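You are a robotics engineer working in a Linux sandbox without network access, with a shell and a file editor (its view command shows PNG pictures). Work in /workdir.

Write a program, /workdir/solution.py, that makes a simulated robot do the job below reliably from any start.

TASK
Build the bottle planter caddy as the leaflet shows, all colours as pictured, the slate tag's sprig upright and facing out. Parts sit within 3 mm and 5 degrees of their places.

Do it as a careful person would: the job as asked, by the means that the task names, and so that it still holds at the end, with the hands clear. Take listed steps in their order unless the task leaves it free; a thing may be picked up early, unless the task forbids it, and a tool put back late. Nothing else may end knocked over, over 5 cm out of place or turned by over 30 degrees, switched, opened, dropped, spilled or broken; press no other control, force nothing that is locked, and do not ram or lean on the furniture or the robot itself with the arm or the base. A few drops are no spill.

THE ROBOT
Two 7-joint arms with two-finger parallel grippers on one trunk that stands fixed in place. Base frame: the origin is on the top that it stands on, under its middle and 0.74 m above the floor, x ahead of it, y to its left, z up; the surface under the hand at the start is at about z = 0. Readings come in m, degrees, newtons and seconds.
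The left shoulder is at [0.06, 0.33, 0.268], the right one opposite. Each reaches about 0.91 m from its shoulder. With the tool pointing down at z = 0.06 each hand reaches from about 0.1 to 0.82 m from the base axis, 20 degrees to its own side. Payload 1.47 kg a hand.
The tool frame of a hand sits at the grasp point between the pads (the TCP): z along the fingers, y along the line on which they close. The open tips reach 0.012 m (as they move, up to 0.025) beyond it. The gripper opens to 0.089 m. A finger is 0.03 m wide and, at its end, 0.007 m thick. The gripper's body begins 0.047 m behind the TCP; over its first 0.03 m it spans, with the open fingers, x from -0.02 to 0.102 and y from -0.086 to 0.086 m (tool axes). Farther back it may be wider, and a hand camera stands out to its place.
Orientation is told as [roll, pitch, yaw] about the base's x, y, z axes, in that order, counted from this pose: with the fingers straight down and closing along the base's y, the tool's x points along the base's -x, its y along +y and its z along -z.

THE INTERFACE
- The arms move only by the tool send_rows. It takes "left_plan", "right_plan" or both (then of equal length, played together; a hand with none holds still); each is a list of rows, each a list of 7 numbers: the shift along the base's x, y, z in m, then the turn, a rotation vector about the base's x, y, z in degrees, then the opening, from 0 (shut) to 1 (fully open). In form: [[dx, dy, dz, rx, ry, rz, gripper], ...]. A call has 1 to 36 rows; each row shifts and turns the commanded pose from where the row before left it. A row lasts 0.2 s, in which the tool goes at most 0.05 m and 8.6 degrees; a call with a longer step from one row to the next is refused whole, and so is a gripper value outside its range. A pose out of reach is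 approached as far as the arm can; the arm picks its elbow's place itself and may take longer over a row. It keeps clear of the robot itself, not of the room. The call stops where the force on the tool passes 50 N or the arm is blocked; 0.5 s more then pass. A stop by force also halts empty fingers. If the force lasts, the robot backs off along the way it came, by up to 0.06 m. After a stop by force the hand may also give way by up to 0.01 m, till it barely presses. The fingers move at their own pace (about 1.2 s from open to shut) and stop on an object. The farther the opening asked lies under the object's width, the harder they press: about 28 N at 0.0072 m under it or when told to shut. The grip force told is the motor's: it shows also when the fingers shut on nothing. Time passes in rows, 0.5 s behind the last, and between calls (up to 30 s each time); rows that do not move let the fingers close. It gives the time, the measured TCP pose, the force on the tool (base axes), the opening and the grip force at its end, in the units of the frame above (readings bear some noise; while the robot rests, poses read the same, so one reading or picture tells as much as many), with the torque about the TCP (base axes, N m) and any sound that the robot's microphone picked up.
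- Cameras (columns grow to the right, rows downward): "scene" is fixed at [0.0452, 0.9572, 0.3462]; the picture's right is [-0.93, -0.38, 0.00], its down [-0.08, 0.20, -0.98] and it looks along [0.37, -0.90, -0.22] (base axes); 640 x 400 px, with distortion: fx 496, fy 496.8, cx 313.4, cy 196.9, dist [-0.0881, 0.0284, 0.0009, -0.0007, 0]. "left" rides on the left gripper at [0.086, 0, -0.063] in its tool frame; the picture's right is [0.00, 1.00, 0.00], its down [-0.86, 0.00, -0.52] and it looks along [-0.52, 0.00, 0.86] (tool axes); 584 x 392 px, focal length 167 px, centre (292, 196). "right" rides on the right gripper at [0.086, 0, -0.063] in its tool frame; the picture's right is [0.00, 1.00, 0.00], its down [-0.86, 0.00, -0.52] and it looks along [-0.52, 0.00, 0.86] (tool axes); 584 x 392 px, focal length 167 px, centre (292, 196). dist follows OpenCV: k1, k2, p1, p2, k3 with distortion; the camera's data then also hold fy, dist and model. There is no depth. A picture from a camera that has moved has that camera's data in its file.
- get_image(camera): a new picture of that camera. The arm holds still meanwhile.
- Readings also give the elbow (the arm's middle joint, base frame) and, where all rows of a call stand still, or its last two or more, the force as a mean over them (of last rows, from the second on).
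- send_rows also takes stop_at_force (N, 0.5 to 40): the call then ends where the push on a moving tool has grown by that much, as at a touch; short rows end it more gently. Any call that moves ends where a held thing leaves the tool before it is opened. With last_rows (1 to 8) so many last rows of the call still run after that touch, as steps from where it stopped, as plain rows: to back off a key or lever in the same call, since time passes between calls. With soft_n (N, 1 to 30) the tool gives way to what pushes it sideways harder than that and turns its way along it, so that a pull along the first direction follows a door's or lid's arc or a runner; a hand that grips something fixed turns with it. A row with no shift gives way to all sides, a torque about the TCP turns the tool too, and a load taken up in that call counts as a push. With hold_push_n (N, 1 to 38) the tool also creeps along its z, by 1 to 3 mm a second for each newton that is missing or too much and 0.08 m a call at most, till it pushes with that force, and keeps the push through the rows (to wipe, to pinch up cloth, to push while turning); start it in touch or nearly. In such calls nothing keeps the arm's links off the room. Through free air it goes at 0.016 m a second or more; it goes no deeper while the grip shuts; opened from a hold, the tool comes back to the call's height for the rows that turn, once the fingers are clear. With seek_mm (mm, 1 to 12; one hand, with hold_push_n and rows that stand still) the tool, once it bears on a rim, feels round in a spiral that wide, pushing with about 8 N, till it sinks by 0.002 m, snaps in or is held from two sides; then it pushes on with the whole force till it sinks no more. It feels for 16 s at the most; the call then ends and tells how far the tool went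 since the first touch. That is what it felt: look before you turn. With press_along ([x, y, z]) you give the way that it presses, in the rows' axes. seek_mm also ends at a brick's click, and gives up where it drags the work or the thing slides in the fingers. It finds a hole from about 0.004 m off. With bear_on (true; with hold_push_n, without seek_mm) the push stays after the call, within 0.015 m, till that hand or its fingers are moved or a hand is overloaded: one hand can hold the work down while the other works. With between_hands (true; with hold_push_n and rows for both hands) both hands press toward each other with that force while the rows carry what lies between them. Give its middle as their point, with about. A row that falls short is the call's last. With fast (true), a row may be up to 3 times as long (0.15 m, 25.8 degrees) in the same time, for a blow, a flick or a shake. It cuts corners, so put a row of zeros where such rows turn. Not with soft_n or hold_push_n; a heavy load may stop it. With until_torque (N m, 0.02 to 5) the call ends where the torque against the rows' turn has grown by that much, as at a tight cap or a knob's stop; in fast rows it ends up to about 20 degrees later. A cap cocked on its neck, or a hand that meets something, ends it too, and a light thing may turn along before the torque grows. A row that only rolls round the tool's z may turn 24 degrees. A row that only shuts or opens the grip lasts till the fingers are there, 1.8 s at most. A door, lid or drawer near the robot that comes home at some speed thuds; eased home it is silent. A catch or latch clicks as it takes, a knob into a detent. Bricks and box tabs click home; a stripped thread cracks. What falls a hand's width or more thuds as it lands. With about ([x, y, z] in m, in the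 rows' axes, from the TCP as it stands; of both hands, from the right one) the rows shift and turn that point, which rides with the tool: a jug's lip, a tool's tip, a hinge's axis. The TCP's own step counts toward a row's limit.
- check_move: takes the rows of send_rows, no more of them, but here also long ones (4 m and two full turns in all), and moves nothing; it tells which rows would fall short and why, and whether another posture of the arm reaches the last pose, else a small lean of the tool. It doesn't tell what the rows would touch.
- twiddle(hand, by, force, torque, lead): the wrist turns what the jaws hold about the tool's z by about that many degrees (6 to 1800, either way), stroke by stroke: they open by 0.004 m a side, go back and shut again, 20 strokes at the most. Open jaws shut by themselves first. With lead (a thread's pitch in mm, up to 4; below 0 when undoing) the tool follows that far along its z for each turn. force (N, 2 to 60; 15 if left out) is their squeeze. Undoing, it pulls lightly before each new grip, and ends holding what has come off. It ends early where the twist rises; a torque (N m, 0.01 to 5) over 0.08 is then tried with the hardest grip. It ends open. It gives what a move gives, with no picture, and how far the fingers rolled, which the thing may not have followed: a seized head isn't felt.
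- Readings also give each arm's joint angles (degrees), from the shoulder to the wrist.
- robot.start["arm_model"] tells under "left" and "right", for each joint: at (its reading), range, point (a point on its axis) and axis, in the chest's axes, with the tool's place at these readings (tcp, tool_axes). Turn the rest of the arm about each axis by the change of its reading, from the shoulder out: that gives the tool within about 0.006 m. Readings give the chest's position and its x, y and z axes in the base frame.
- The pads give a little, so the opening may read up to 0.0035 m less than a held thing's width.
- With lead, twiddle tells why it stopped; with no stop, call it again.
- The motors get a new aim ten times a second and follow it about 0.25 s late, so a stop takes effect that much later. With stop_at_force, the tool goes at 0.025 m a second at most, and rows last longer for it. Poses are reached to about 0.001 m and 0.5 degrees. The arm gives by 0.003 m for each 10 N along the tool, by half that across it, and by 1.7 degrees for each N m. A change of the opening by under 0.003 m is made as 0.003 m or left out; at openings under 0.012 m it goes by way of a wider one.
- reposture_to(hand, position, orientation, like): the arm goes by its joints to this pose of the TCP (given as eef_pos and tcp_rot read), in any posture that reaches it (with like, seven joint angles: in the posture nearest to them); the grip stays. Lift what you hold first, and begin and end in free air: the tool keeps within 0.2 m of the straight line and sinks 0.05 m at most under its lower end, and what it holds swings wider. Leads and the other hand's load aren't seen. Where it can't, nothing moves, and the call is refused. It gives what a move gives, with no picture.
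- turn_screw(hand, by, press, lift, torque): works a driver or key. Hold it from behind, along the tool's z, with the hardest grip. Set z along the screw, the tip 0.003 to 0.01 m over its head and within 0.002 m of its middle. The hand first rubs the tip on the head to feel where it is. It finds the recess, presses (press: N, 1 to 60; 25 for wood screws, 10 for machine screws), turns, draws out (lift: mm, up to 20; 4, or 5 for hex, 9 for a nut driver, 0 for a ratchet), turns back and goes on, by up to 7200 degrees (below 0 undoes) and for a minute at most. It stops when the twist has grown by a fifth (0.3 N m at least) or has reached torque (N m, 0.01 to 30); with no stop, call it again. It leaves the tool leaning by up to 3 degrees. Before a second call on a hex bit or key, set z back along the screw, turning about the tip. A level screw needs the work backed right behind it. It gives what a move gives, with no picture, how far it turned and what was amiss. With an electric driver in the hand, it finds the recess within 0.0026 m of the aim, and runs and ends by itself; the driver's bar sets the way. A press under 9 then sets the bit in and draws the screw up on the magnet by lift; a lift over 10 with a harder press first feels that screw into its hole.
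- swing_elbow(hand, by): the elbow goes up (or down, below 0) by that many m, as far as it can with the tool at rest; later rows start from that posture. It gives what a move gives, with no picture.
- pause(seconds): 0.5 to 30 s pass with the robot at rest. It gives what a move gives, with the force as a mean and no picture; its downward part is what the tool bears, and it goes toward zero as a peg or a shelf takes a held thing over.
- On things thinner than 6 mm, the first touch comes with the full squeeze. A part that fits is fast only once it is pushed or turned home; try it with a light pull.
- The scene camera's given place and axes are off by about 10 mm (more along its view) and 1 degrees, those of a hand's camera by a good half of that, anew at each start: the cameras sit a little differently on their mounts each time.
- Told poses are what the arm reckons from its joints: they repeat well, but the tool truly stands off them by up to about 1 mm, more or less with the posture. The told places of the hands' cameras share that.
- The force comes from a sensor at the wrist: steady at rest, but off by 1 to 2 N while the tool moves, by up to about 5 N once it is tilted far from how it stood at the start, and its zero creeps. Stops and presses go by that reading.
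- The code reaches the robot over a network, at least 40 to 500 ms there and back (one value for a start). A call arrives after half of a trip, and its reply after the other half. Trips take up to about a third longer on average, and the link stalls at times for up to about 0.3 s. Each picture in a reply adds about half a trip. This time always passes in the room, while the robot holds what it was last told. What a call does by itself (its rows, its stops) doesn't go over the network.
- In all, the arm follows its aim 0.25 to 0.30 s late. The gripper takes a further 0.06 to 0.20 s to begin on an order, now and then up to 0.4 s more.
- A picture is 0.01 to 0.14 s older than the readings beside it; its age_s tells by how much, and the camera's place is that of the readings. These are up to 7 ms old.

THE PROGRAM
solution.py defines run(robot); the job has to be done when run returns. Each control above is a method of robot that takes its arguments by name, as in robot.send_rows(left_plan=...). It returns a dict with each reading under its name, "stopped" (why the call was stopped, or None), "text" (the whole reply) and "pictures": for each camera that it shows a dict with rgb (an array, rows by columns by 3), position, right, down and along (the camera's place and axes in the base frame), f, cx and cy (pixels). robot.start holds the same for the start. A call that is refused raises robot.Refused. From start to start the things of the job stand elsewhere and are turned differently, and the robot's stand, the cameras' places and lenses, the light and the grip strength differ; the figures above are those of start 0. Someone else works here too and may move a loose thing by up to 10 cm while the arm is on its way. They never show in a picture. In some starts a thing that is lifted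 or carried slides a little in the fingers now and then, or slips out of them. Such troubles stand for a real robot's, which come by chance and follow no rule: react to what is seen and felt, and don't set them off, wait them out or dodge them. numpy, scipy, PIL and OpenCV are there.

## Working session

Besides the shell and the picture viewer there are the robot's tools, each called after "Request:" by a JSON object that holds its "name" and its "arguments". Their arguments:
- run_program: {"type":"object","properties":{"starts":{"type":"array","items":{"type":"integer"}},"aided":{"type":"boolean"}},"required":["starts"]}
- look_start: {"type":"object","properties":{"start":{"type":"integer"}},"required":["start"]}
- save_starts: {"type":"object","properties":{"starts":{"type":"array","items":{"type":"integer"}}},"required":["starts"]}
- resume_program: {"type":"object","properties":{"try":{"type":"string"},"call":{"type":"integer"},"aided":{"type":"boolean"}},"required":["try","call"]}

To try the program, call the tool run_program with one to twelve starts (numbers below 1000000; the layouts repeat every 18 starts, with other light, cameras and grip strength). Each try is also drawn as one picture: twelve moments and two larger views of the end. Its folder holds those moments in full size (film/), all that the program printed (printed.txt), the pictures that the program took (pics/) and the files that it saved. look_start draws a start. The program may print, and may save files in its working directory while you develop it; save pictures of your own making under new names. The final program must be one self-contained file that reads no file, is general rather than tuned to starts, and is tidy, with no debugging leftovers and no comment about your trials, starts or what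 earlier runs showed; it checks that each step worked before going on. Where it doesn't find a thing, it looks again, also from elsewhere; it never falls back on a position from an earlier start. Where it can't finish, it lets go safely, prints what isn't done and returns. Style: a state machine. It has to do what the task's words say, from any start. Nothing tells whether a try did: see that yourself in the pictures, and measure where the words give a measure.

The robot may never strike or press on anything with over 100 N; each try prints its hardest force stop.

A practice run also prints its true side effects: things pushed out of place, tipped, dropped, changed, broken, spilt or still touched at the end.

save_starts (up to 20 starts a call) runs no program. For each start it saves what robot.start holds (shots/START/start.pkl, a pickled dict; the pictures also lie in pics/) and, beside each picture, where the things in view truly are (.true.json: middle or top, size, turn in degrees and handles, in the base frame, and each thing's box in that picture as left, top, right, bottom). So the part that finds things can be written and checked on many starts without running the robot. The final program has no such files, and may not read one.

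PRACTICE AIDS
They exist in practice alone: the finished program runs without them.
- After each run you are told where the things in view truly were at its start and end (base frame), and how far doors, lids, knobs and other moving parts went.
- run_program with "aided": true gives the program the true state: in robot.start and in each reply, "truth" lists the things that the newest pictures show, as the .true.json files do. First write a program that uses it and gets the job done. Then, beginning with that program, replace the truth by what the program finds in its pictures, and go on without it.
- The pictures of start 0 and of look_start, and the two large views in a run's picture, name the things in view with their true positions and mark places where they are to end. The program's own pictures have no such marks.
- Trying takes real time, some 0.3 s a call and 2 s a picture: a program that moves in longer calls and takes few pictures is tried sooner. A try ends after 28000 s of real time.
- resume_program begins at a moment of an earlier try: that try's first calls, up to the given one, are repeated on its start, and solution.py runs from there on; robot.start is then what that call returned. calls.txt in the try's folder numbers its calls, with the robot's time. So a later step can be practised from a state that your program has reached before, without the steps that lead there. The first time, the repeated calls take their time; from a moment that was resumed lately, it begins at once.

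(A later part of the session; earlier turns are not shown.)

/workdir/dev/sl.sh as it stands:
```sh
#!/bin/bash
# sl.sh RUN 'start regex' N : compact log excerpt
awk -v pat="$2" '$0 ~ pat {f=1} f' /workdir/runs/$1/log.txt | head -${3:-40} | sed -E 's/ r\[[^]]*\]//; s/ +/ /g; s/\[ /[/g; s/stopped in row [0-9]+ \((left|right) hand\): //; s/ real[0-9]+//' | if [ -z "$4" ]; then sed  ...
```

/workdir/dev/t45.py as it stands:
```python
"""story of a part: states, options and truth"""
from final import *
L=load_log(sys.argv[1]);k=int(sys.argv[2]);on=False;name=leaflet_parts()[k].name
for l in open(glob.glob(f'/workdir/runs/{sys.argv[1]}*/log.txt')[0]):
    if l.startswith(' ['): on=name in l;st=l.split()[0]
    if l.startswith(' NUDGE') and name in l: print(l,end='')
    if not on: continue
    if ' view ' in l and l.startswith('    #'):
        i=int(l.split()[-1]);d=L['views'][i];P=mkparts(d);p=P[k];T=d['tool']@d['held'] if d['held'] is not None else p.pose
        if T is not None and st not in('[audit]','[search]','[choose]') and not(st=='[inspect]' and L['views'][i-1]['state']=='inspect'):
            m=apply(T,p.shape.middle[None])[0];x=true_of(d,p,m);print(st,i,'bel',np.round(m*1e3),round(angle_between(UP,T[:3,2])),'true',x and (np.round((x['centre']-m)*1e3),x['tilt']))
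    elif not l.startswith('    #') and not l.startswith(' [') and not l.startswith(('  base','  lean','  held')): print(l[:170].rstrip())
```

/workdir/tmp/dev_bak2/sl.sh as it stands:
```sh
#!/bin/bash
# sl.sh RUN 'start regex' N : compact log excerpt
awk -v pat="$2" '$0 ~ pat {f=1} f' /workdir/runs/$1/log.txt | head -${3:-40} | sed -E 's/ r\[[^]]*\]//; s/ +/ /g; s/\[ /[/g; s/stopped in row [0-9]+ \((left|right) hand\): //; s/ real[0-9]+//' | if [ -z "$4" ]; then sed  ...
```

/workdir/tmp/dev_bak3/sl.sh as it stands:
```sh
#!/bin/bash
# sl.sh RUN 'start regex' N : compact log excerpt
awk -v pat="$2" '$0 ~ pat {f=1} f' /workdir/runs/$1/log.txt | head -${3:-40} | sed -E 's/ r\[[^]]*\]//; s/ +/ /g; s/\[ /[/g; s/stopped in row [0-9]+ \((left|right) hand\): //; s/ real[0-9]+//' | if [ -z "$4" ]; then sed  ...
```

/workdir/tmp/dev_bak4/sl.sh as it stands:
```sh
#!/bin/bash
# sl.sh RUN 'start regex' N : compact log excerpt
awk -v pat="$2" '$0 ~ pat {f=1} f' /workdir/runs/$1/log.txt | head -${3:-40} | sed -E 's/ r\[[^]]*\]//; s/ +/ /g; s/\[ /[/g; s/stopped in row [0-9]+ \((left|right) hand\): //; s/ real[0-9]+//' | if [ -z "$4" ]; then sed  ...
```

```bash
cd /workdir/dev; cat p7_job.py
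```

```text
# -------------------------------------------------------------------------------- the job

SURVEY_HEIGHT, CLEAR_HEIGHT = 0.35, 0.44
SURVEY_ARCS = {'left': ((0.27, -60, 100, 7), (0.52, 90, -50, 11)), 'right': ((0.27, -40, 70, 6), (0.52, 60, -15, 7))}
FOUR_SIDES = (45, 135, 225, 315)
FOLDED, PARKED = 0.29, 0.47
DRAG = 45 * MM
SLIDES = np.arange(0, 22, 3) * MM
PECKS = np.array([(0, 0), (1, 0), (-1, 0), (0, 1), (0, -1), (1, 1), (-1, -1), (1, -1), (-1, 1),
                  (2, 0), (-2, 0), (0, 2), (0, -2)]) * 1.1 * MM
AUDITS = {PLANT: NECK, TAG: PLANT, BOARD: PLANT, HANDLE: PLANT}  # before a part of one kind, those of the other are checked
MOST_LEAN = {NECK: 3.5, PLANT: 5}
MOST_TRIES = 20


class Job:
    """The state machine.  Each state is a method that returns the next state, or None at the end."""

    def __init__(self, robot):
        self.robot = robot
        self.arms = [Arm(robot, 'left'), Arm(robot, 'right')]
        self.parts = leaflet_parts()
        self.base = self.part = self.parts[0]
        self.scene = Scene(self.parts, [arm.shoulder[:2] for arm in self.arms])
        self.transfer = None
        self.gripped = None     # the pose of the part in the tool frame when it was taken
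        self.held = None        # and its pose there now
        self.setbacks = 0       # the troubles since it was taken
        self.audited = None     # the kind of part that was last checked, if there has been no trouble since

    def run(self):
        state = self.survey
        while state:
            try:
                state = state()
            except (Trouble, self.robot.Refused, ValueError) as trouble:
                print(f'{self.part.name}: {trouble}')
                self.part.tries, self.audited = self.part.tries + 1, None
                state = None if state == self.finish else self.recover if self.part.tries < MOST_TRIES else self.finish
        missing = [part.name for part in self.parts if not part.seated]
        print(f'Not done: {", ".join(missing)}.' if missing else 'The caddy is built.')

    # States

    def survey(self):
        """Looks over the whole bench, calibrates the cameras, and finds the parts and the obstacles.

        The tag stands in the tightest spot, so its surroundings are looked at from all sides.
        """
        for arm in self.arms:
            arm.move([lifted(arm.pose, max(SURVEY_HEIGHT - arm.pose[2, 3], MM))])
        self.park(self.arms[1])
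        views = self.look_over_bench()
        for arm in self.arms:
            own = [view for view in views if view.camera is arm.camera]
            balance_colour(arm.camera, own)
            calibrate_on_features(arm.camera, own)
        locate([self.base], views, Area(*BENCH), self.scene.known())
        if self.base.pose is None:
            self.base.tries += 6
            raise Trouble('not found')
        self.calibrate_on_base(best_views(views, self.base.middle(), 16))
        locate(self.parts[1:], views, Area(*BENCH), self.scene.known())
        for part in self.scene.known(self.scene.trunk):
            if part.kind is TAG:
                part.pose = part.pose @ turn('z', 180 * (part.pose[0, 1] < 0))
                views += self.look_round(self.nearest_arm(part.middle()), part.middle(), 0.33, range(30, 360, 60))
            part.fallen = part.pose[2, 2] < 0.99
            part.origin = None if part.fallen else part.pose
        self.scene.map_the_rest(views)
        return self.lay_base

    def lay_base(self):
        """Looks at the base from near by, and has it moved if it lies where the job can't be done."""
        for arm in self.arms[:]:
            if np.linalg.norm(self.base.middle() - arm.shoulder) < 0.7:
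                self.calibrate_on_base(self.look_round(arm, self.base.middle(), 0.14, FOUR_SIDES))
        self.base.waypoint = better_place_for_base(self.scene, self.arms, self.parts)
        self.base.seated = self.base.waypoint is None
        return self.choose

    def choose(self):
        """Takes the next of the leaflet's steps."""
        part = self.part = next((part for part in self.parts if not part.seated), self.part)
        if part.seated or part.tries >= MOST_TRIES:
            return self.finish
        if self.base.pose is None or part.pose is None:
            return self.search
        return self.plan if part.askew or AUDITS.get(part.kind) in (None, self.audited) else self.audit

    def audit(self):
        """Necks and succulents sit like ball joints.  Any that leans is to be seated anew, before more is built over it."""
        self.audited, centre = AUDITS[self.part.kind], self.base.middle()
        views = self.look_round(self.nearest_arm(centre), centre, 0.2, range(30, 360, 60))
        self.measure_work(views)
        for part in self.parts:
            if part.kind is self.audited and part.reseats < 2:
                taller = [other for other in self.scene.known(part) if other.top() > part.top() - 5 * MM]
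                covered = any(np.linalg.norm(other.middle() - part.middle()) < 0.05 for other in taller)
                print('  lean', part.name, covered, round(lean(part, views, taller), 1))
                if not covered and lean(part, views, taller) > MOST_LEAN[part.kind]:
                    print(f'{part.name}: it leans')
                    part.seated, part.askew, part.reseats = False, True, part.reseats + 1
        return self.choose

    def search(self):
        """Looks for the base or the part round where it was, then over the whole bench.  Only a round part can have rolled far."""
        part = self.base if self.base.pose is None else self.part
        others = [other for other in self.scene.known(*self.load) if not (other.seated and part is self.base)]
        views = []
        for height in (0.3, 0.2):
            if part.pose is None and part.last_seen is not None:
                centre = apply(part.last_seen, part.shape.middle[None])[0]
                views += self.look_round(self.nearest_arm(centre), centre, height, range(30, 360, 60), aside=0.05)
                relocate(part, views, area_round(centre, 0.4 if part.kind.round else 0.1 + 2 * part.shape.size), others)
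                if part.pose is None and part is not self.base and confirmed(part, self.goal(), views):
                    part.pose = self.goal()
        if part.pose is None and not self.load:
            views += self.look_over_bench()
            relocate(part, views, Area(*BENCH), others)
        if part.pose is None:
            self.part.tries += 5
            raise Trouble(f'the {part.name} is not to be found')
        if part is self.base:
            self.move_work(part.last_seen, part.pose)
            return self.carry if self.load else self.lay_base if self.part is self.base else self.choose
        return self.inspect

    def inspect(self):
        """Looks at the part from near by and from all sides, to tell how it lies.  It may have fallen into its place."""
        part, goal, centre, askew, others = self.part, self.goal(), self.part.middle(), self.part.askew, self.scene.known(self.part)
        views = self.look_round(self.nearest_arm(centre), centre, 0.13, range(30, 360, 60), aside=0.04)
        home = np.linalg.norm((goal - part.pose)[:2, 3]) < 0.07 and confirmed(part, goal, views)
        merit = relocate(part, views, area_round(centre, part.shape.size + 0.06), others)
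        if home and (part.pose is None or measure(part, goal, views, others, 2)[0] > 0.6 * merit):
            part.pose, part.askew, part.seated = goal, askew, not (askew and part.kind.funnel)
            return self.probe if part.kind is CUP and part.fallen else self.choose
        if part.pose is None:
            raise Trouble('it is not where it seemed to be')
        if part.kind is CUP and part.last_seen is not None and part.pose[:3, 2] @ part.last_seen[:3, 2] < -0.5:
            part.pose = part.pose @ OVERTURNS[CUP]
        if part.kind is TAG:
            part.pose = turn_to_sprig(part.pose, views, others)
        return self.choose

    def plan(self):
        """Chooses an arm and a grip with which the robot can fetch the part and set it down."""
        part = self.part
        for attempt in range(24):
            if attempt % 6 == 0 and part is not self.base:
                part.waypoint = None
                part.waypoint = halfway_place(self.scene, self.arms, part, self.goal())
            options = transfers(self.scene, self.arms, part, part.pose, self.goal())
            if not options:
                break
            self.transfer = options[0]
            self.use(self.transfer.arm)
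            if self.way_to(self.hover(self.pick_pose())) is not None and all(map(self.arm.can_follow, self.rehearsals())):
                return self.approach
        if part is self.base:
            part.seated = True
            return self.choose
        print(f'{part.name}: no grip serves to fetch it and set it down')
        part.tries += 3
        return self.drag

    def drag(self):
        """Presses shut fingers on a part that lies too close to something to be gripped, and draws it toward the open."""
        part, self.transfer = self.part, None
        points = np.maximum(apply(part.pose, part.shape.skin), (-np.inf, -np.inf, 10 * MM))
        ways = circle(0, 0, 0, DRAG, 12)[:, :3]
        gaps = np.minimum([self.scene.gap(points + share * ways[:, None], part) for share in (0.25, 0.5, 1)], 0.025)
        way = shift(*ways[np.argmax(np.sum(gaps.min(2) + gaps.mean(2), axis=0))])
        heights = np.arange(0, part.top() + MM, MM)
        spots = np.c_[np.tile(part.middle()[:2], (len(heights), 1)), heights]
        spot = spots[part.shape.distance(apply(inverse(part.pose), spots)) < MM][-1]
        if part.top() < TALLEST_LYING and self.feel(spot, 5 * MM, way):
            self.arm.send([way @ self.arm.pose], 4 * MM, hold_push_n=self.arm.PUSH)
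            part.pose = way @ part.pose
        self.let_go()
        part.lose()
        return self.choose

    def approach(self):
        """Hovers over the part and makes sure that it is still where it was."""
        part, arm = self.part, self.arm
        part.tries += 1
        arm.opening = FULL_OPENING
        self.travel(self.hover(self.pick_pose()))
        view = arm.look()
        merit, frame = measure(part, part.pose, [view], self.scene.known(part), 2 if part.askew else 4, part.askew)
        print('  seen', part.name, round(merit, 2), round(part.merit, 2), np.round(difference(part.pose, frame)[:3] * 1000, 1))
        if merit < part.least_merit():
            part.lose()
            raise Trouble('it is not where it was')
        expected, part.pose = part.pose, turn_to_sprig(frame, [view], self.scene.known(part)) if part.kind is TAG else frame
        return self.choose if misfit(part, part.pose, expected) > 8 * MM else self.grip

    def grip(self):
        """Lowers the open fingers round the part, feeling for anything in the way, and shuts them."""
        part, arm, grip = self.part, self.arm, self.transfer.grip
        pick = self.pick_pose()
        lead = shift(*0.03 * unit(UP - pick[2, 1] * pick[:3, 1])) @ pick
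        arm.opening = grip.opening
        arm.move([lifted(lead, max(arm.pose[2, 3] - lead[2, 3] - 0.01, 0))], 5 * MM)
        if arm.send([lead, pick], 4 * MM, stop_at_force=5) and arm.pose[2, 3] > pick[2, 3] + 3 * MM:
            arm.refused.append(pick)
            raise Trouble('the fingers met something on their way down')
        arm.settle(pick, tolerance=0.7 * MM)
        arm.open_to(grip.width - 12 * MM)
        if not self.holding():
            raise Trouble(f'the fingers shut to {arm.width:.3f} m')
        self.setbacks = 0
        held = inverse(arm.pose) @ part.pose @ self.transfer.taken
        if part is self.base:
            self.held = held
            return self.slide_base
        held[1, 3] -= apply(held, grip.middle[None])[0, 1]
        frame = fit(part.shape, arm.pose @ held, [arm.look()], (2, 0.4, 2, 0.3, 1.5, 0.3), 4 * MM, about=arm.pose)[0]
        self.held = self.gripped = inverse(arm.pose) @ frame
        self.rise()
        return self.carry

    def slide_base(self):
        """Slides the base over the bench, held by the wood between two of its pockets."""
        arm, base = self.arm, self.base
        arm.send([base.waypoint @ inverse(self.held)], 2 * MM)
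        base.pose, base.seated = arm.pose @ self.held, True
        self.let_go()
        self.calibrate_on_base(self.look_round(arm, base.middle(), 0.14, (90, 180, 270)))
        return self.choose

    def carry(self):
        """Brings the part over its place, and looks at how it lies in the fingers and where the base is."""
        part, arm = self.part, self.arm
        if self.setbacks and part.waypoint is None:
            self.measure_work(self.look_round(arm, self.base.middle(), 0.25, (90, 180, 270), aside=0.05))
        for _ in range(8):
            costs = self.placing_costs(self.goal())
            if np.isinf(costs.min()):
                break
            self.transfer.placed = part.kind.twins[costs.argmin()]
            over = self.hover(self.place_pose(), part.kind.depth)
            legs = self.way_to(over)
            if legs is not None and arm.can_follow(legs + [[over, self.place_pose()]]):
                self.follow(legs)
                if not self.sight() and part.waypoint is None:
                    aside = self.base.pose[:3, 1] * np.sign((arm.shoulder - over[:3, 3]) @ self.base.pose[:3, 1])
                    self.travel(shift(*0.06 * aside + 0.02 * UP) @ over)
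                    self.sight()
                    self.travel(over)
                return self.seat
        raise Trouble('no way to set it down as it is held')

    def seat(self):
        """Lowers the part into its place by touch.  Where it lands on the rim, tries again a little to one side."""
        part, arm, depth = self.part, self.arm, self.part.kind.depth
        arm.settle(lifted(self.place_pose(), self.height()), self.held, tolerance=1.5 * MM)
        if arm.send([lifted(self.place_pose(), depth + 6 * MM)], 4 * MM, stop_at_force=4):
            self.back_off()
        for along, across in PECKS * (1 + self.setbacks % 3 / 3):
            self.sight()
            closing = arm.pose[:3, 1]
            place = shift(*along * np.cross(closing, UP) + across * closing) @ self.place_pose()
            arm.settle(lifted(place, self.height()), self.held)
            unloaded = arm.force
            arm.send([lifted(place, -3 * MM)], MM, stop_at_force=3)
            self.check_hold()
            if self.height() < depth and part.waypoint is None:
                arm.press(unloaded)
            self.check_hold()
            self.measure_load(arm.look())
            print('  seated?', round(misfit(part, part.pose, self.goal()) * 1000, 1), round(self.height() * 1000, 1))
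            if misfit(part, part.pose, self.goal()) < depth / 2:
                return self.release
            self.back_off()
        if part.waypoint is not None:
            arm.refused.append(self.place_pose())
        raise Trouble('it does not go in')

    def release(self):
        """Lets go and draws back."""
        part, next_state = self.part, self.verify if self.part.waypoint is None else self.inspect
        part.pose = part.last_seen = self.goal() @ self.transfer.placed
        part.waypoint, part.askew = None, False
        self.let_go()
        return next_state

    def verify(self):
        """Checks that the part sits in its place."""
        part = self.part
        part.seated = confirmed(part, part.pose, [self.arm.look()])
        return self.inspect if not part.seated else self.probe if part.kind is CUP and part.fallen else self.choose

    def probe(self):
        """Feels with shut fingers whether a cup stands in its pocket with its mouth up.  Glass hardly shows that."""
        part, self.transfer = self.part, None
        part.fallen = self.feel(np.r_[part.middle()[:2], part.top()], BITE)
        if part.fallen:
            part.pose, part.seated = part.pose @ OVERTURNS[CUP], False
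        self.let_go()
        return self.choose

    def recover(self):
        """Draws the hand back after any trouble.  With the part still in hand it tries again, then puts it aside."""
        if self.load and self.part is not self.base and self.holding() and self.setbacks < 7:
            self.setbacks += 1
            self.rise()
            if self.setbacks > 2 or self.part.waypoint is not None:
                self.part.waypoint = min(vacant_places(self.scene, self.part), default=None,
                                         key=lambda place: self.placing_costs(place).min() + 4 * (1 - place[2, 2]))
            return self.search if self.base.pose is None else self.carry
        if self.load:
            self.put_down()
        self.let_go()
        self.arm.untangle()
        return self.choose if self.base.merit else self.survey

    def finish(self):
        """Leaves the hands empty and clear of the work."""
        if self.load:
            self.put_down()
            self.let_go()
        self.arm.send(self.arm.within_reach(lifted(self.arm.pose, max(CLEAR_HEIGHT - self.arm.pose[2, 3], MM))[None]), 40 * MM)

    # Helpers

    @property
    def arm(self):
        """The arm at work.  The other one is parked."""
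        return self.arms[0]

    @property
    def load(self):
        return () if self.held is None else (self.part,)

    def use(self, arm):
        if arm is not self.arm:
            self.park(self.arm)
            self.arms.reverse()
            arm.swing_to((FOLDED, *arm.station[1:]))

    def nearest_arm(self, point):
        return self.arm if self.load else min(self.arms, key=lambda arm: np.linalg.norm(point - arm.shoulder) + 0.1 * (arm is not self.arm))

    def park(self, arm):
        """Swings the folded arm to its own side, then stretches it so that its elbow leaves the middle free."""
        station = np.array([FOLDED, 85 * arm.side, 0.38, 180, 0, 0])
        legs = self.route(arm, station, hand_skin(arm.opening))
        if legs is not None:
            arm.follow(legs)
            arm.swing_to((PARKED, *station[1:]))

    def skin(self):
        """Points on the hand and its load, in the tool frame, with some room for the load to slide down."""
        if self.held is None:
            return hand_skin(FULL_OPENING)
        load = apply(self.held, self.part.shape.skin)
        return np.vstack([hand_skin(self.transfer.grip.opening), load, load + (0, 0, 12 * MM)])

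    def route(self, arm, station, skin):
        """The first clear way to a station that the robot says it can follow, or else the first clear one."""
        first = None
        for legs in routes(self.scene, arm, arm.station, station, skin, *self.load):
            if not legs or arm.shortfall(legs) is None:
                return legs
            first = first or legs
        return first

    def way_to(self, tool):
        """The legs of a clear way to a pose.  If there is none, the pose is remembered as one to avoid."""
        legs = self.route(self.arm, self.arm.stations(tool[None])[0], self.skin())
        self.arm.refused += [tool] if legs is None else []
        return legs

    def follow(self, legs):
        self.arm.follow(legs, 40 * MM if self.held is None else 30 * MM)
        self.check_hold()

    def travel(self, tool):
        legs = self.way_to(tool)
        if legs is None:
            raise Trouble('no clear way')
        self.follow(legs)

    def hover(self, tool, least=0.0):
        """The pose over this one at which the hand and its load are above all that stands near."""
        points = apply(tool, self.skin())
        start = max(least + 15 * MM, self.scene.ceiling() + 15 * MM - points[:, 2].min())
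        for height in start + np.arange(0, 0.25, 5 * MM):
            if self.scene.gap(points + height * UP, *self.load).min() > 12 * MM and (
                    self.held is not None or points[:, 2].min() + height > self.part.top() + 25 * MM):
                break
        return self.arm.within_reach(lifted(tool, height)[None])[0]

    def rise(self):
        """Lifts the load clear of its place.  One that leans in a slot is first drawn out along its own axis."""
        axis = (self.arm.pose @ self.held)[:3, 2]
        drawn = shift(*BASE_TOP * (axis - axis[2] * UP) * (axis[2] > 0.8)) @ self.arm.pose
        over = self.hover(drawn, self.part.kind.depth)
        self.arm.move([lifted(drawn, BASE_TOP * max(axis[2], 0.8)), over], 10 * MM)
        self.check_hold()

    def back_off(self):
        """Lifts the load off what it has met.  A touch higher than the rim suggests that it has slid down between the fingers."""
        arm, depth = self.arm, self.part.kind.depth
        if self.height() > depth + 3 * MM and not self.part.kind.funnel:
            self.held = inverse(arm.pose) @ lifted(arm.pose @ self.held, depth - self.height())
        arm.move([lifted(arm.pose, depth + 6 * MM)], 3 * MM)

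    def feel(self, spot, depth, way=np.eye(4)):
        """Lowers the shut fingers to a depth under a spot, from where they can go on by a way.  Tells whether they met something."""
        self.use(self.nearest_arm(spot))
        arm, tools = self.arm, shift(*spot + tip_reach(0) * UP) @ ANY_TURN @ TOOL_DOWN
        costs = sum(pose_costs(self.scene, arm, poses, 0, self.part) for poses in (tools, way @ tools))
        if np.isinf(costs.min()):
            return False
        tool = tools[np.argmin(costs + np.abs(arm.stations(tools)[:, 3] - arm.station[3]) / 500)]
        self.travel(self.hover(tool))
        arm.open_to(0)
        arm.send([lifted(tool, -depth)], 2 * MM, stop_at_force=4)
        return arm.pose[2, 3] > tool[2, 3] - depth / 2

    def put_down(self):
        """Lowers whatever the hand still holds till it touches, and gives the part up as lost."""
        if self.holding():
            self.arm.send([lifted(self.arm.pose, -self.arm.pose[2, 3])], 4 * MM, stop_at_force=4)
        self.part.pose, self.part.askew = self.arm.pose @ self.held, self.part is not self.base
        self.part.lose()

    def let_go(self):
        """Opens the fingers a little and lifts them above the part."""
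        arm = self.arm
        if self.transfer and arm.opening < self.transfer.grip.width:
            arm.open_to(self.transfer.grip.width + RELEASE_PLAY)
        self.held = None
        points = apply(arm.pose, hand_skin(arm.opening))
        top = max(TALLEST_LOOSE, self.part.top() if self.part.pose is not None else 0)
        arm.send(arm.within_reach(lifted(arm.pose, max(top + 0.03 - points[:, 2].min(), 0.01))[None]), 10 * MM)
        arm.opening = FULL_OPENING

    def holding(self):
        return max(self.transfer.grip.width - 6 * MM, 0.7 * MM) < self.arm.width < self.transfer.grip.width + 4 * MM

    def check_hold(self):
        if self.held is not None:
            self.part.pose = self.arm.pose @ self.held
            if not self.holding():
                raise Trouble('it has left the fingers')

    def goal(self):
        """Where the present part is to go."""
        if self.part.waypoint is not None:
            return self.part.waypoint
        if self.part.kind is HANDLE:
            left, right = (apply(part.pose, BOARD_SHOULDER * UP[None])[0] for part in self.parts if part.kind is BOARD)
            return shift(*(left + right) / 2) @ turn('z', np.degrees(np.arctan2(*(right - left)[1::-1])))
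        return self.base.pose @ self.part.seat

    def pick_pose(self):
        return self.part.pose @ self.transfer.taken @ self.transfer.grip.tool

    def place_pose(self):
        return self.goal() @ self.transfer.placed @ inverse(self.held)

    def placing_costs(self, goal):
        """How awkward it is to set the load down at a goal, for each of its twins."""
        tools = goal @ self.part.kind.twins @ inverse(self.held)
        return (pose_costs(self.scene, self.arm, tools, self.transfer.grip.width + RELEASE_PLAY, self.part)
                + np.abs(self.arm.stations(tools)[:, 3] - self.arm.station[3]) / 500)

    def height(self):
        """How far the load is above its place."""
        return self.arm.pose[2, 3] - self.place_pose()[2, 3]

    def rehearsals(self):
        """Rough ways from where the hand is to where it will take the part, and to where it will leave it."""
        for tool in (self.pick_pose(), self.goal() @ self.transfer.placed @ self.transfer.grip.tool):
            end = self.arm.stations(tool[None])[0]
            end[2] = max(self.arm.station[2], end[2] + 0.09)
            across = self.arm.sweep(self.arm.station, end)
            yield [across, [across[-1], tool]]

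    def look_from(self, tools):
        """A list with a picture from the first of these poses that is clear; empty if there is none, or no way to it."""
        points = apply(tools, self.skin())
        clear = ((self.scene.gap(points, *self.load).min(1) > TRAVEL_GAP) & (points[..., 2].min(1) > self.scene.ceiling() + 15 * MM)
                 & (self.arm.dislike(tools) < 9))
        legs = self.way_to(tools[clear][0]) if clear.any() else None
        if legs is None:
            return []
        self.follow(legs)
        view = self.arm.look()
        view.load = [copy.copy(part) for part in self.load]
        return [view]

    def look_over_bench(self):
        """Pictures from two arcs for each arm.  Those taken so far tell how far ahead there is room."""
        views = []
        for arm in self.arms[:]:
            self.use(arm)
            for radius, first, last, count in SURVEY_ARCS[arm.name]:
                way, farthest = 1 if last > first else -1, back_edge(views) - 0.1 if views else np.inf
                for i, azimuth in enumerate(np.linspace(first, last, count)):
                    spin = 180 - 90 * way + (-30, 0, 30, 0)[i % 4]
                    tools = arm.poses([(radius, azimuth, SURVEY_HEIGHT, spin, -10 * way * (i % 2), 8 - 8 * (i % 3))])
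                    tools[:, 0, 3] = np.minimum(tools[:, 0, 3], farthest)
                    views += self.look_from(tools)
        return views

    def look_round(self, arm, point, height, spins, aside=0.0):
        """Pictures from above a point, with the camera on different sides of it and the hand that far aside."""
        self.use(arm)
        radius, azimuth = arm.stations(shift(*point)[None] @ TOOL_DOWN)[0, :2]
        views = []
        for spin in spins if arm.station[3] < 180 else spins[::-1]:
            stations = [(max(radius, 0.24 + aside), azimuth, z, spin, 0, 0) for z in np.arange(height, 0.46, 0.02)]
            views += self.look_from(arm.within_reach(arm.poses(stations) @ shift(aside, 0, 0)))
        return views or [arm.look()]

    def calibrate_on_base(self, views):
        cameras = [arm.camera for arm in self.arms if any(view.camera is arm.camera for view in views)]
        self.base.pose = fit(BASE.shape, self.base.pose, views, (10, 10, 0.2, 0.05, 0.05, 5),
                             blockers=self.scene.known(self.base), cameras=cameras)[0]

    def move_work(self, before, after):
        """Notes a new pose of the base, and of what stands in it."""
        for part in self.scene.known(self.base):
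            if part.seated:
                part.pose = after @ inverse(before) @ part.pose
        self.base.pose, self.base.seated = after, True

    def measure_load(self, view):
        """Measures how far the part has slid down between the fingers.  In a funnel that does not matter."""
        part, tool = self.part, self.arm.pose
        if not part.kind.funnel:
            spread = (1.5, 0.4, 2, 0.3, 4 if part.kind is HANDLE else 1.5, 0.3)
            starts = [lifted(tool @ self.gripped, -slide) for slide in SLIDES] + [tool @ self.held]
            frames, supports = zip(*[fit(part.shape, start, [view], spread, 3 * MM, about=tool) for start in starts])
            best = np.argmax(np.nan_to_num(supports) - 4 * np.array([np.linalg.norm((frame - starts[-1])[:3, 3]) for frame in frames]))
            print('  held', part.name, np.int32(np.nan_to_num(supports) * 100), best, np.round(difference(self.gripped, inverse(tool) @ frames[best]) * ([1000] * 3 + [57.3] * 3), 1))
            self.held = inverse(tool) @ frames[best]
        part.pose = tool @ self.held

    def measure_work(self, views):
        """Measures the base and the boards in it.  Tells whether the pictures show enough of them."""
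        frame, support = fit(BASE.shape, self.base.pose, views, (3, 3, 0.3, 0.05, 0.05, 1), 4 * MM, self.scene.known(self.base, *self.load))
        print('  base', round(support, 2), np.round(difference(self.base.pose, frame) * ([1000] * 3 + [57.3] * 3), 1))
        if np.isnan(support):
            return False
        if support < 0.35:
            self.base.lose()
            raise Trouble('the base has moved')
        self.move_work(self.base.pose, frame)
        for board in self.parts:
            if board.kind is BOARD and board.seated and self.part.kind is HANDLE:
                frame, support = fit(board.shape, board.pose, views, (0.3, 0.3, 0.3, 0.5, 0.5, 0.5), 3 * MM, about=board.pose)
                print('  board', round(support, 2), np.round((apply(frame, BOARD_SHOULDER * UP[None]) - apply(board.pose, BOARD_SHOULDER * UP[None]))[0] * 1000, 1))
                board.pose = frame if support > 0.4 else board.pose
        return True

    def sight(self):
        """Measures the load and the work in one picture.  Tells whether the work shows in it."""
        view = self.arm.look()
        self.measure_load(view)
        view.load = [copy.copy(part) for part in self.load]
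        return self.part.waypoint is None and self.measure_work([view])


def run(robot):
    Job(robot).run()
```

```bash
cd /workdir/dev; python3 t45.py 040_start89 11 | tail -60; W=160 ./sl.sh 040_start89 'drag' 10 | tail -60
```

```text
  option left 1.2 open 0.06 [[511.0, -55.0, 191.0, 233.0, -0.0, -0.0], [250.0, 0.0, 192.0, 270.0, -0.0, -0.0]]
[approach] 117 bel [353. -89. 116.] 0 true (array([-0., -0., -1.]), 0)
  seen left end board 0.69 0.63 [-2.   0.3 -1.2]
[grip] 118 bel [352. -88. 114.] 0 true (array([ 1., -1.,  1.]), 0)
    !! ['heard: thud']
 DROP left end board [0.374, 0.243, 0.351]
left end board: it has left the fingers
  relocate left end board 0.63 [(0.61, [401, 291, 4], 90, False), (0.5, [401, 292, 3], 90, True)]
[inspect] 125 bel [402. 292.   5.] 90 true (array([-1., -1.,  1.]), 90)
  relocate left end board 0.63 [(0.65, [401, 291, 5], 90, False), (0.53, [401, 291, 5], 90, True)]
green succulent: it leans
left end board: no grip serves to fetch it and set it down
  option left 4.5 open 0.066 [[347.0, -13.0, 2.0, 169.0, -91.0, -47.0], [253.0, 1.0, 74.0, 49.0, -15.0, 13.0]]
  relocate left end board 0.63 [(0.63, [401, 291, 4], 90, False), (0.51, [401, 291, 4], 89, True)]
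[inspect] 172 bel [402. 292.   5.] 90 true (array([-1., -1.,  1.]), 90)
  relocate left end board 0.63 [(0.64, [401, 291, 5], 90, False), (0.53, [401, 291, 5], 90, True)]
left end board: no grip serves to fetch it and set it down
  relocate left end board 0.63 [(0.63, [401, 291, 4], 90, False), (0.51, [401, 291, 4], 89, True)]
[inspect] 184 bel [402. 292.   5.] 90 true (array([-1., -1.,  1.]), 90)
  relocate left end board 0.63 [(0.65, [401, 291, 5], 90, False), (0.53, [401, 291, 5], 90, True)]
left end board: no grip serves to fetch it and set it down
  relocate left end board 0.63 [(0.63, [401, 291, 4], 90, False), (0.51, [401, 291, 4], 89, True)]
[inspect] 196 bel [402. 292.   5.] 90 true (array([-1., -1.,  1.]), 90)
  relocate left end board 0.63 [(0.64, [401, 291, 5], 90, False), (0.51, [401, 291, 5], 90, True)]
left end board: no grip serves to fetch it and set it down
  relocate left end board 0.63 [(0.63, [401, 291, 5], 90, False), (0.51, [401, 291, 4], 89, True)]
[inspect] 208 bel [402. 292.   5.] 90 true (array([-1., -1.,  1.]), 90)
  relocate left end board 0.63 [(0.63, [401, 291, 5], 90, False), (0.51, [401, 291, 5], 90, True)]
left end board: no grip serves to fetch it and set it down
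  relocate left end board 0.63 [(0.63, [401, 291, 4], 90, False), (0.52, [401, 291, 3], 89, True)]
[inspect] 220 bel [402. 292.   4.] 90 true (array([-1., -1.,  2.]), 90)
  relocate left end board 0.63 [(0.66, [401, 291, 5], 90, False), (0.53, [401, 291, 5], 90, True)]
left end board: no grip serves to fetch it and set it down
Not done: left end board, right end board, handle.
sim 1778.9 MB 598 cpu 641 real 2018 views 226
 [drag] left end board t1242
 #808 t1257 l n2 d[0. 0. 10.] g89 -> p[309.6 209.4 210.4] w88.8 F[-0.1 -0.3 -0.4] 
 [choose] left end board t1257
 [search] left end board t1257
 #809 check every row is in reac
 #810 t1259 l n3 d[0. 0. 89.6] g89 -> p[309.4 209.5 299.6] w88.8 F[-0.1 -0.2 -0.2] 
 #811 t1260 l n4 d[51.8 112. 0.4] g89 -> p[361.4 322. 299.9] w88.8 F[-0.3 -0.3 -0.4] 
 #812 view 166
 #813 check every row is in reac
 #814 t1264 l n9 d[45.6 19.5 0.1] g89 -> p[407.5 341.1 300.2] w88.8 F[0. -0.2 -0.4] 
```

```bash
cd /workdir/dev; cat p6_plan.py; cat t47.py; cat rp.py
```

```text
# ------------------------------------------------------------------------------- planning

BITE = 10 * MM
RELEASE_PLAY = 9 * MM
TRAVEL_GAP = 22 * MM
AWKWARD = 8


class Grip:
    """A way to hold a part: the tool's pose in the part's frame and the fingers' opening before they shut."""

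    def __init__(self, hold, lean, play):
        self.tool = hold.frame @ turn('y', lean) @ TOOL_DOWN @ shift(0, 0, BITE - tip_reach(hold.width))
        self.middle, self.width, self.opening = hold.frame[:3, 3], hold.width, min(hold.width + 2 * play, FULL_OPENING)
        self.cost = hold.cost + 0.5 * (play < 5 * MM)


@functools.lru_cache(maxsize=None)
def grips(kind):
    """The grips at which only the pads touch the part."""
    every = [Grip(hold, lean, play) for hold in kind.holds for lean in hold.leans for play in (8 * MM, 3.5 * MM)]
    return [grip for grip in every if kind.shape.distance(apply(grip.tool, BODY_SKIN)).min() > 8 * MM
            and (kind is BASE or kind.shape.distance(apply(grip.tool, hand_skin(grip.width))).min() > -2 * MM)]


def pose_costs(scene, arm, tools, opening, *besides):
    """How awkward each tool pose is for the arm; infinite where it is out of reach or not clear."""
    stations, wrists = arm.stations(tools), arm.wrists(tools)
    lean, stretch = np.hypot(*stations[:, 4:].T), np.linalg.norm(wrists - arm.shoulder, axis=1)
    bend = arm.bends(tools) + np.abs(stations[:, 4])
    to_other = np.minimum(*(np.hypot(x - arm.shoulder[0], y + arm.shoulder[1]) for x, y, _ in (tools[:, :3, 3].T, wrists.T)))
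    possible = ((lean < 55) & (np.abs(tools[:, 2, 1]) < 0.6) & (np.abs(stations[:, 1]) < 130) & (bend > -20)
                & (stretch > arm.SHORTEST) & (stretch < arm.LONGEST) & (to_other > 0.18))
    points = apply(tools, hand_skin(opening))
    gaps = np.zeros(points.shape[:2])
    gaps[possible] = scene.gap(points[possible], *besides)
    least = np.minimum(gaps.min(1), scene.gap(wrists, *besides) - 0.03)
    excesses = (lean / 30, (np.abs(stations[:, 3] - 180) - 140) / 35, (stretch - 0.58) / 0.05, (0.2 - stretch) / 0.05,
                (10 - bend) / 10, (0.32 - to_other) / 0.1, (15 * MM - least) / (7 * MM),
                (points[..., 0].max(1) + 0.04 - scene.wall) / (8 * MM))
    costs = np.sum(np.maximum(excesses, 0) ** 2, axis=0) + 10 * np.mean(np.maximum(1 - gaps / 0.03, 0), axis=1)
    costs += np.sum(np.maximum(1 - gaps / (5 * MM), 0), axis=1) + arm.dislike(tools)
    return np.where(possible & (least >= 0), costs, np.inf)


class Transfer:
    """One way to bring a part to its goal: the arm, the grip, and which twins of the part are taken and set down."""

    def __init__(self, cost, arm, grip, taken, placed):
        self.cost, self.arm, self.grip, self.taken, self.placed = cost, arm, grip, taken, placed


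def transfers(scene, arms, part, start, goal):
    """The best transfer for each arm and grip, cheapest first."""
    found, twins = [], part.kind.twins
    for arm, grip in itertools.product(arms, grips(part.kind)):
        picks, places = start @ twins @ grip.tool, goal @ twins @ grip.tool
        if max(picks[:, 2, 2].min(), places[:, 2, 2].min()) > -0.57:
            continue
        pick_costs = pose_costs(scene, arm, picks, grip.opening, part) + 20 * (picks[:, 2, 1] * part.kind.round) ** 2
        if np.isinf(pick_costs).all():
            continue
        pick_spins, place_spins = arm.stations(picks)[:, 3], arm.stations(places)[:, 3]
        costs = ((pick_costs + np.abs(pick_spins - arm.station[3]) / 500)[:, None] + np.abs(pick_spins[:, None] - place_spins) / 500
                 + pose_costs(scene, arm, places, grip.width + RELEASE_PLAY, part))
        taken, placed = np.unravel_index(costs.argmin(), costs.shape)
        if np.isfinite(costs.min()):
            found.append(Transfer(costs.min() + grip.cost + 0.5 * (arm is not arms[0]), arm, grip, twins[taken], twins[placed]))
    return sorted(found, key=lambda transfer: transfer.cost)


def routes(scene, arm, start, goal, skin, *besides):
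    """Clear ways between two stations, as legs up, across and down: first such as keep their height, then lower ones.

    Where an end lies close to the trunk or the wall, a smaller gap has to do near that end.
    """
    level = max(start[2], goal[2])
    end_gaps = scene.gap(apply(lifted(arm.poses([start, goal]), 0.3), skin), *besides).min(1) - 3 * MM
    for heights in (np.arange(level, max(level + 0.01, 0.51), 0.02), np.arange(0.13, level - 0.02, 0.02)):
        for height in heights:
            found = False
            for radius in ((start[0] + goal[0]) / 2, 0.33, 0.45):
                corners = np.array([start, start, (start + goal) / 2, goal, goal])
                corners[1:4, 2], corners[2, 0] = height, radius
                up, first, second, down = (arm.sweep(a, b) for a, b in zip(corners, corners[1:]))
                across = np.concatenate([first, second])
                points, to_ends = apply(across, skin), np.linalg.norm(across[:, None, :2, 3] - across[[0, -1], :2, 3], axis=2)
                gaps = np.clip(np.min(end_gaps + to_ends / 8, axis=1), 3 * MM, TRAVEL_GAP)
                if (points[..., 2].min() > scene.ceiling() + 10 * MM and np.all(scene.gap(points, *besides).min(1) > gaps)
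                        and scene.gap(arm.wrists(across), *besides).min() > 0.049
                        and all(scene.gap(apply(leg, skin), *besides).min() > -3 * MM for leg in (up[1:], down[:-1]))):
                    found = True
                    yield [leg for leg in (up, across, down) if np.ptp(leg, axis=0).max() > MM]
            if found:
                break


def vacant_places(scene, part):
    """Poses at which the part could be put down: in its rack, where it lies, or where a round part stood at first."""
    origins = [other for other in scene.parts[1:] if other.origin is not None]
    places = [other.origin for other in origins if other.kind is part.kind and other.origin[2, 3] > 4 * MM]
    spots = [part.middle()] + [other.origin[:3, 3] for other in origins if other.kind.round and other.origin[2, 3] < 4 * MM]
    for x, y, _ in sorted(spots, key=lambda spot: np.linalg.norm(spot - part.middle())):
        for perch in part.kind.perches:
            upright = perch[2, 2] > 0.99
            for yaw in range(0, 360 // len(part.kind.twins) if upright else 360, 45):
                place = shift(x, y, 0) @ turn('z', yaw) @ perch
                points = apply(place, part.shape.skin)
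                if scene.gap(np.maximum(points, (-np.inf, -np.inf, 10 * MM)), part).min() > 15 * MM:
                    places.append(place)
    return [place for place in places if misfit(part, part.pose, place) > 10 * MM
            and not any(overlap(part, place, other) for other in scene.known(part))]


def halfway_place(scene, arms, part, goal):
    """A place at which to put the part down and take it anew; None if it is better brought straight to its goal.

    A succulent can swivel between the pads, so it goes to its seat only from standing on the table.
    A handle that has fallen on the succulents is put aside, so that they can be checked.
    """
    def cost(start, end):
        if end is goal and (part.kind is PLANT and (start[2, 2] < 0.99 or start[2, 3] > 2 * RACK_FLOOR)
                            or part.kind is HANDLE and 0.1 < start[2, 3] < 0.18):
            return np.inf
        return min([option.cost for option in transfers(scene, arms, part, start, end)] + [np.inf])

    def detour(place):
        """A guess at the cost from a place by way of yet another.  A part that would lie as it does now must be fit to be stood up there."""
        if place[2, :3] @ part.pose[2, :3] < 0.9:
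            return 25 + angle_between(UP, place[:3, 2]) / 10
        return 35 + min(cost(place, shift(*place[:2, 3], 0) @ turn('z', yaw) @ part.kind.perches[0]) for yaw in (0, 90, 180, 270))

    best, least = None, cost(part.pose, goal)
    for tried, place in enumerate(vacant_places(scene, part) if least > AWKWARD * (1 if part.tries else 3) else ()):
        if least < 1.5 * AWKWARD + tried / 4:
            break
        first = cost(part.pose, place) + 4
        if first < least:
            total = first + min(cost(place, goal), detour(place) if first + 25 < least else np.inf)
            best, least = (place, total) if total < least else (best, least)
    return best


def better_place_for_base(scene, arms, parts):
    """A place near by to which to slide the base, if the tag or the handle can hardly be fitted where it lies."""
    base = parts[0]

    def outlook(frame):
        future = copy.copy(scene)
        future.parts = [copy.copy(part) for part in parts]
        future.parts[0].pose, costs = frame, [0]
        for part in future.parts[1:]:
            if part.kind in (TAG, HANDLE) and part.pose is not None:
                costs.append(min([option.cost for option in transfers(future, arms, part, part.pose, frame @ part.seat)] + [30]))
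            part.pose = frame @ part.seat
        return sum(costs)

    present = outlook(base.pose)
    if present < AWKWARD:
        return None
    upper = base.shape.skin[base.shape.skin[:, 2] > BASE_FLOOR]
    options = [(present - 2, None)]
    for (x, y), yaw in itertools.product([(0, 0), *circle(0, 0, 0, 45 * MM, 12)[:, :2]], (0, -14, 14, -27, 27)):
        frame = base.pose @ shift(x, y, 0) @ turn('z', yaw)
        if scene.gap(apply(frame, upper), base).min() > 10 * MM:
            options.append((outlook(frame) + abs(yaw) / 25, frame))
    return min(options, key=lambda option: option[0])[1]


from rp import *
L,arms,P,sc,p=setup(sys.argv[1],int(sys.argv[2]));print(p.pose.round(3))
for arm in arms:
  for g in grips(p.kind):
    for tw in p.kind.twins:
        T=(p.pose@tw@g.tool)[None]
        if T[0,2,2]>-.57: continue
        pts=apply(T,hand_skin(g.opening));gp=sc.gap(pts,p)[0];k=gp.argmin()
        print(arm.name,np.round(g.middle*1e3),round(g.opening*1e3),arm.stations(T)[0]*[1e3,1,1e3,1,1,1],'bend',arm.bends(T).round(),'gap',round(gp[k]*1e3,1),pts[0,k]*1e3,pose_costs(sc,arm,T,g.opening,p))
"""offline planner at a logged view"""
from final import *
import time
class R: pass
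def setup(run,i):
    L=load_log(run);d=L['views'][i];d0=[d for d in L['views'] if d['state']=='lay_base'][0]
    r=R();r.start=L['start'];arms=[Arm(r,'left'),Arm(r,'right')];P=mkparts(d);sc=Scene(P,[a.shoulder[:2] for a in arms]);sc.gaps=np.float32(L['gaps']);sc.wall=L['wall']
    if d['hand']=='right': arms.reverse()
    for p,T in zip(P,d0['poses']): p.origin=T if T is not None and T[2,2]>.99 else None
    return L,arms,P,sc,P[d['part']]
def opt(t,s,e): return t.arm.name[0],round(t.cost,1),round(t.grip.opening*1e3),t.arm.stations(np.array([s@t.taken@t.grip.tool,e@t.placed@t.grip.tool])).dot(np.diag([1e3,1,1e3,1,1,1])).round().astype(int).tolist()
if __name__=='__main__':
    L,arms,P,sc,p=setup(sys.argv[1],int(sys.argv[2]));goal=P[0].pose@p.seat;print(p.name,p.middle()*1e3,p.pose[:3,2].round(2).tolist())
    for t in transfers(sc,arms,p,p.pose,goal)[:4]: print('direct',*opt(t,p.pose,goal))
    t0=time.time();V=vacant_places(sc,p);print(len(V),'places',time.time()-t0)
    for pl in [v for v in V if v[2,2]>.99][:4]: print(pl[:3,3]*1e3,[opt(t,p.pose,pl) for t in transfers(sc,arms,p,p.pose,pl)[:1]])
    t0=time.time();h=halfway_place(sc,arms,p,goal);print('halfway',None if h is None else (h[:3,3]*1e3,h[2,2]),time.time()-t0)
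```

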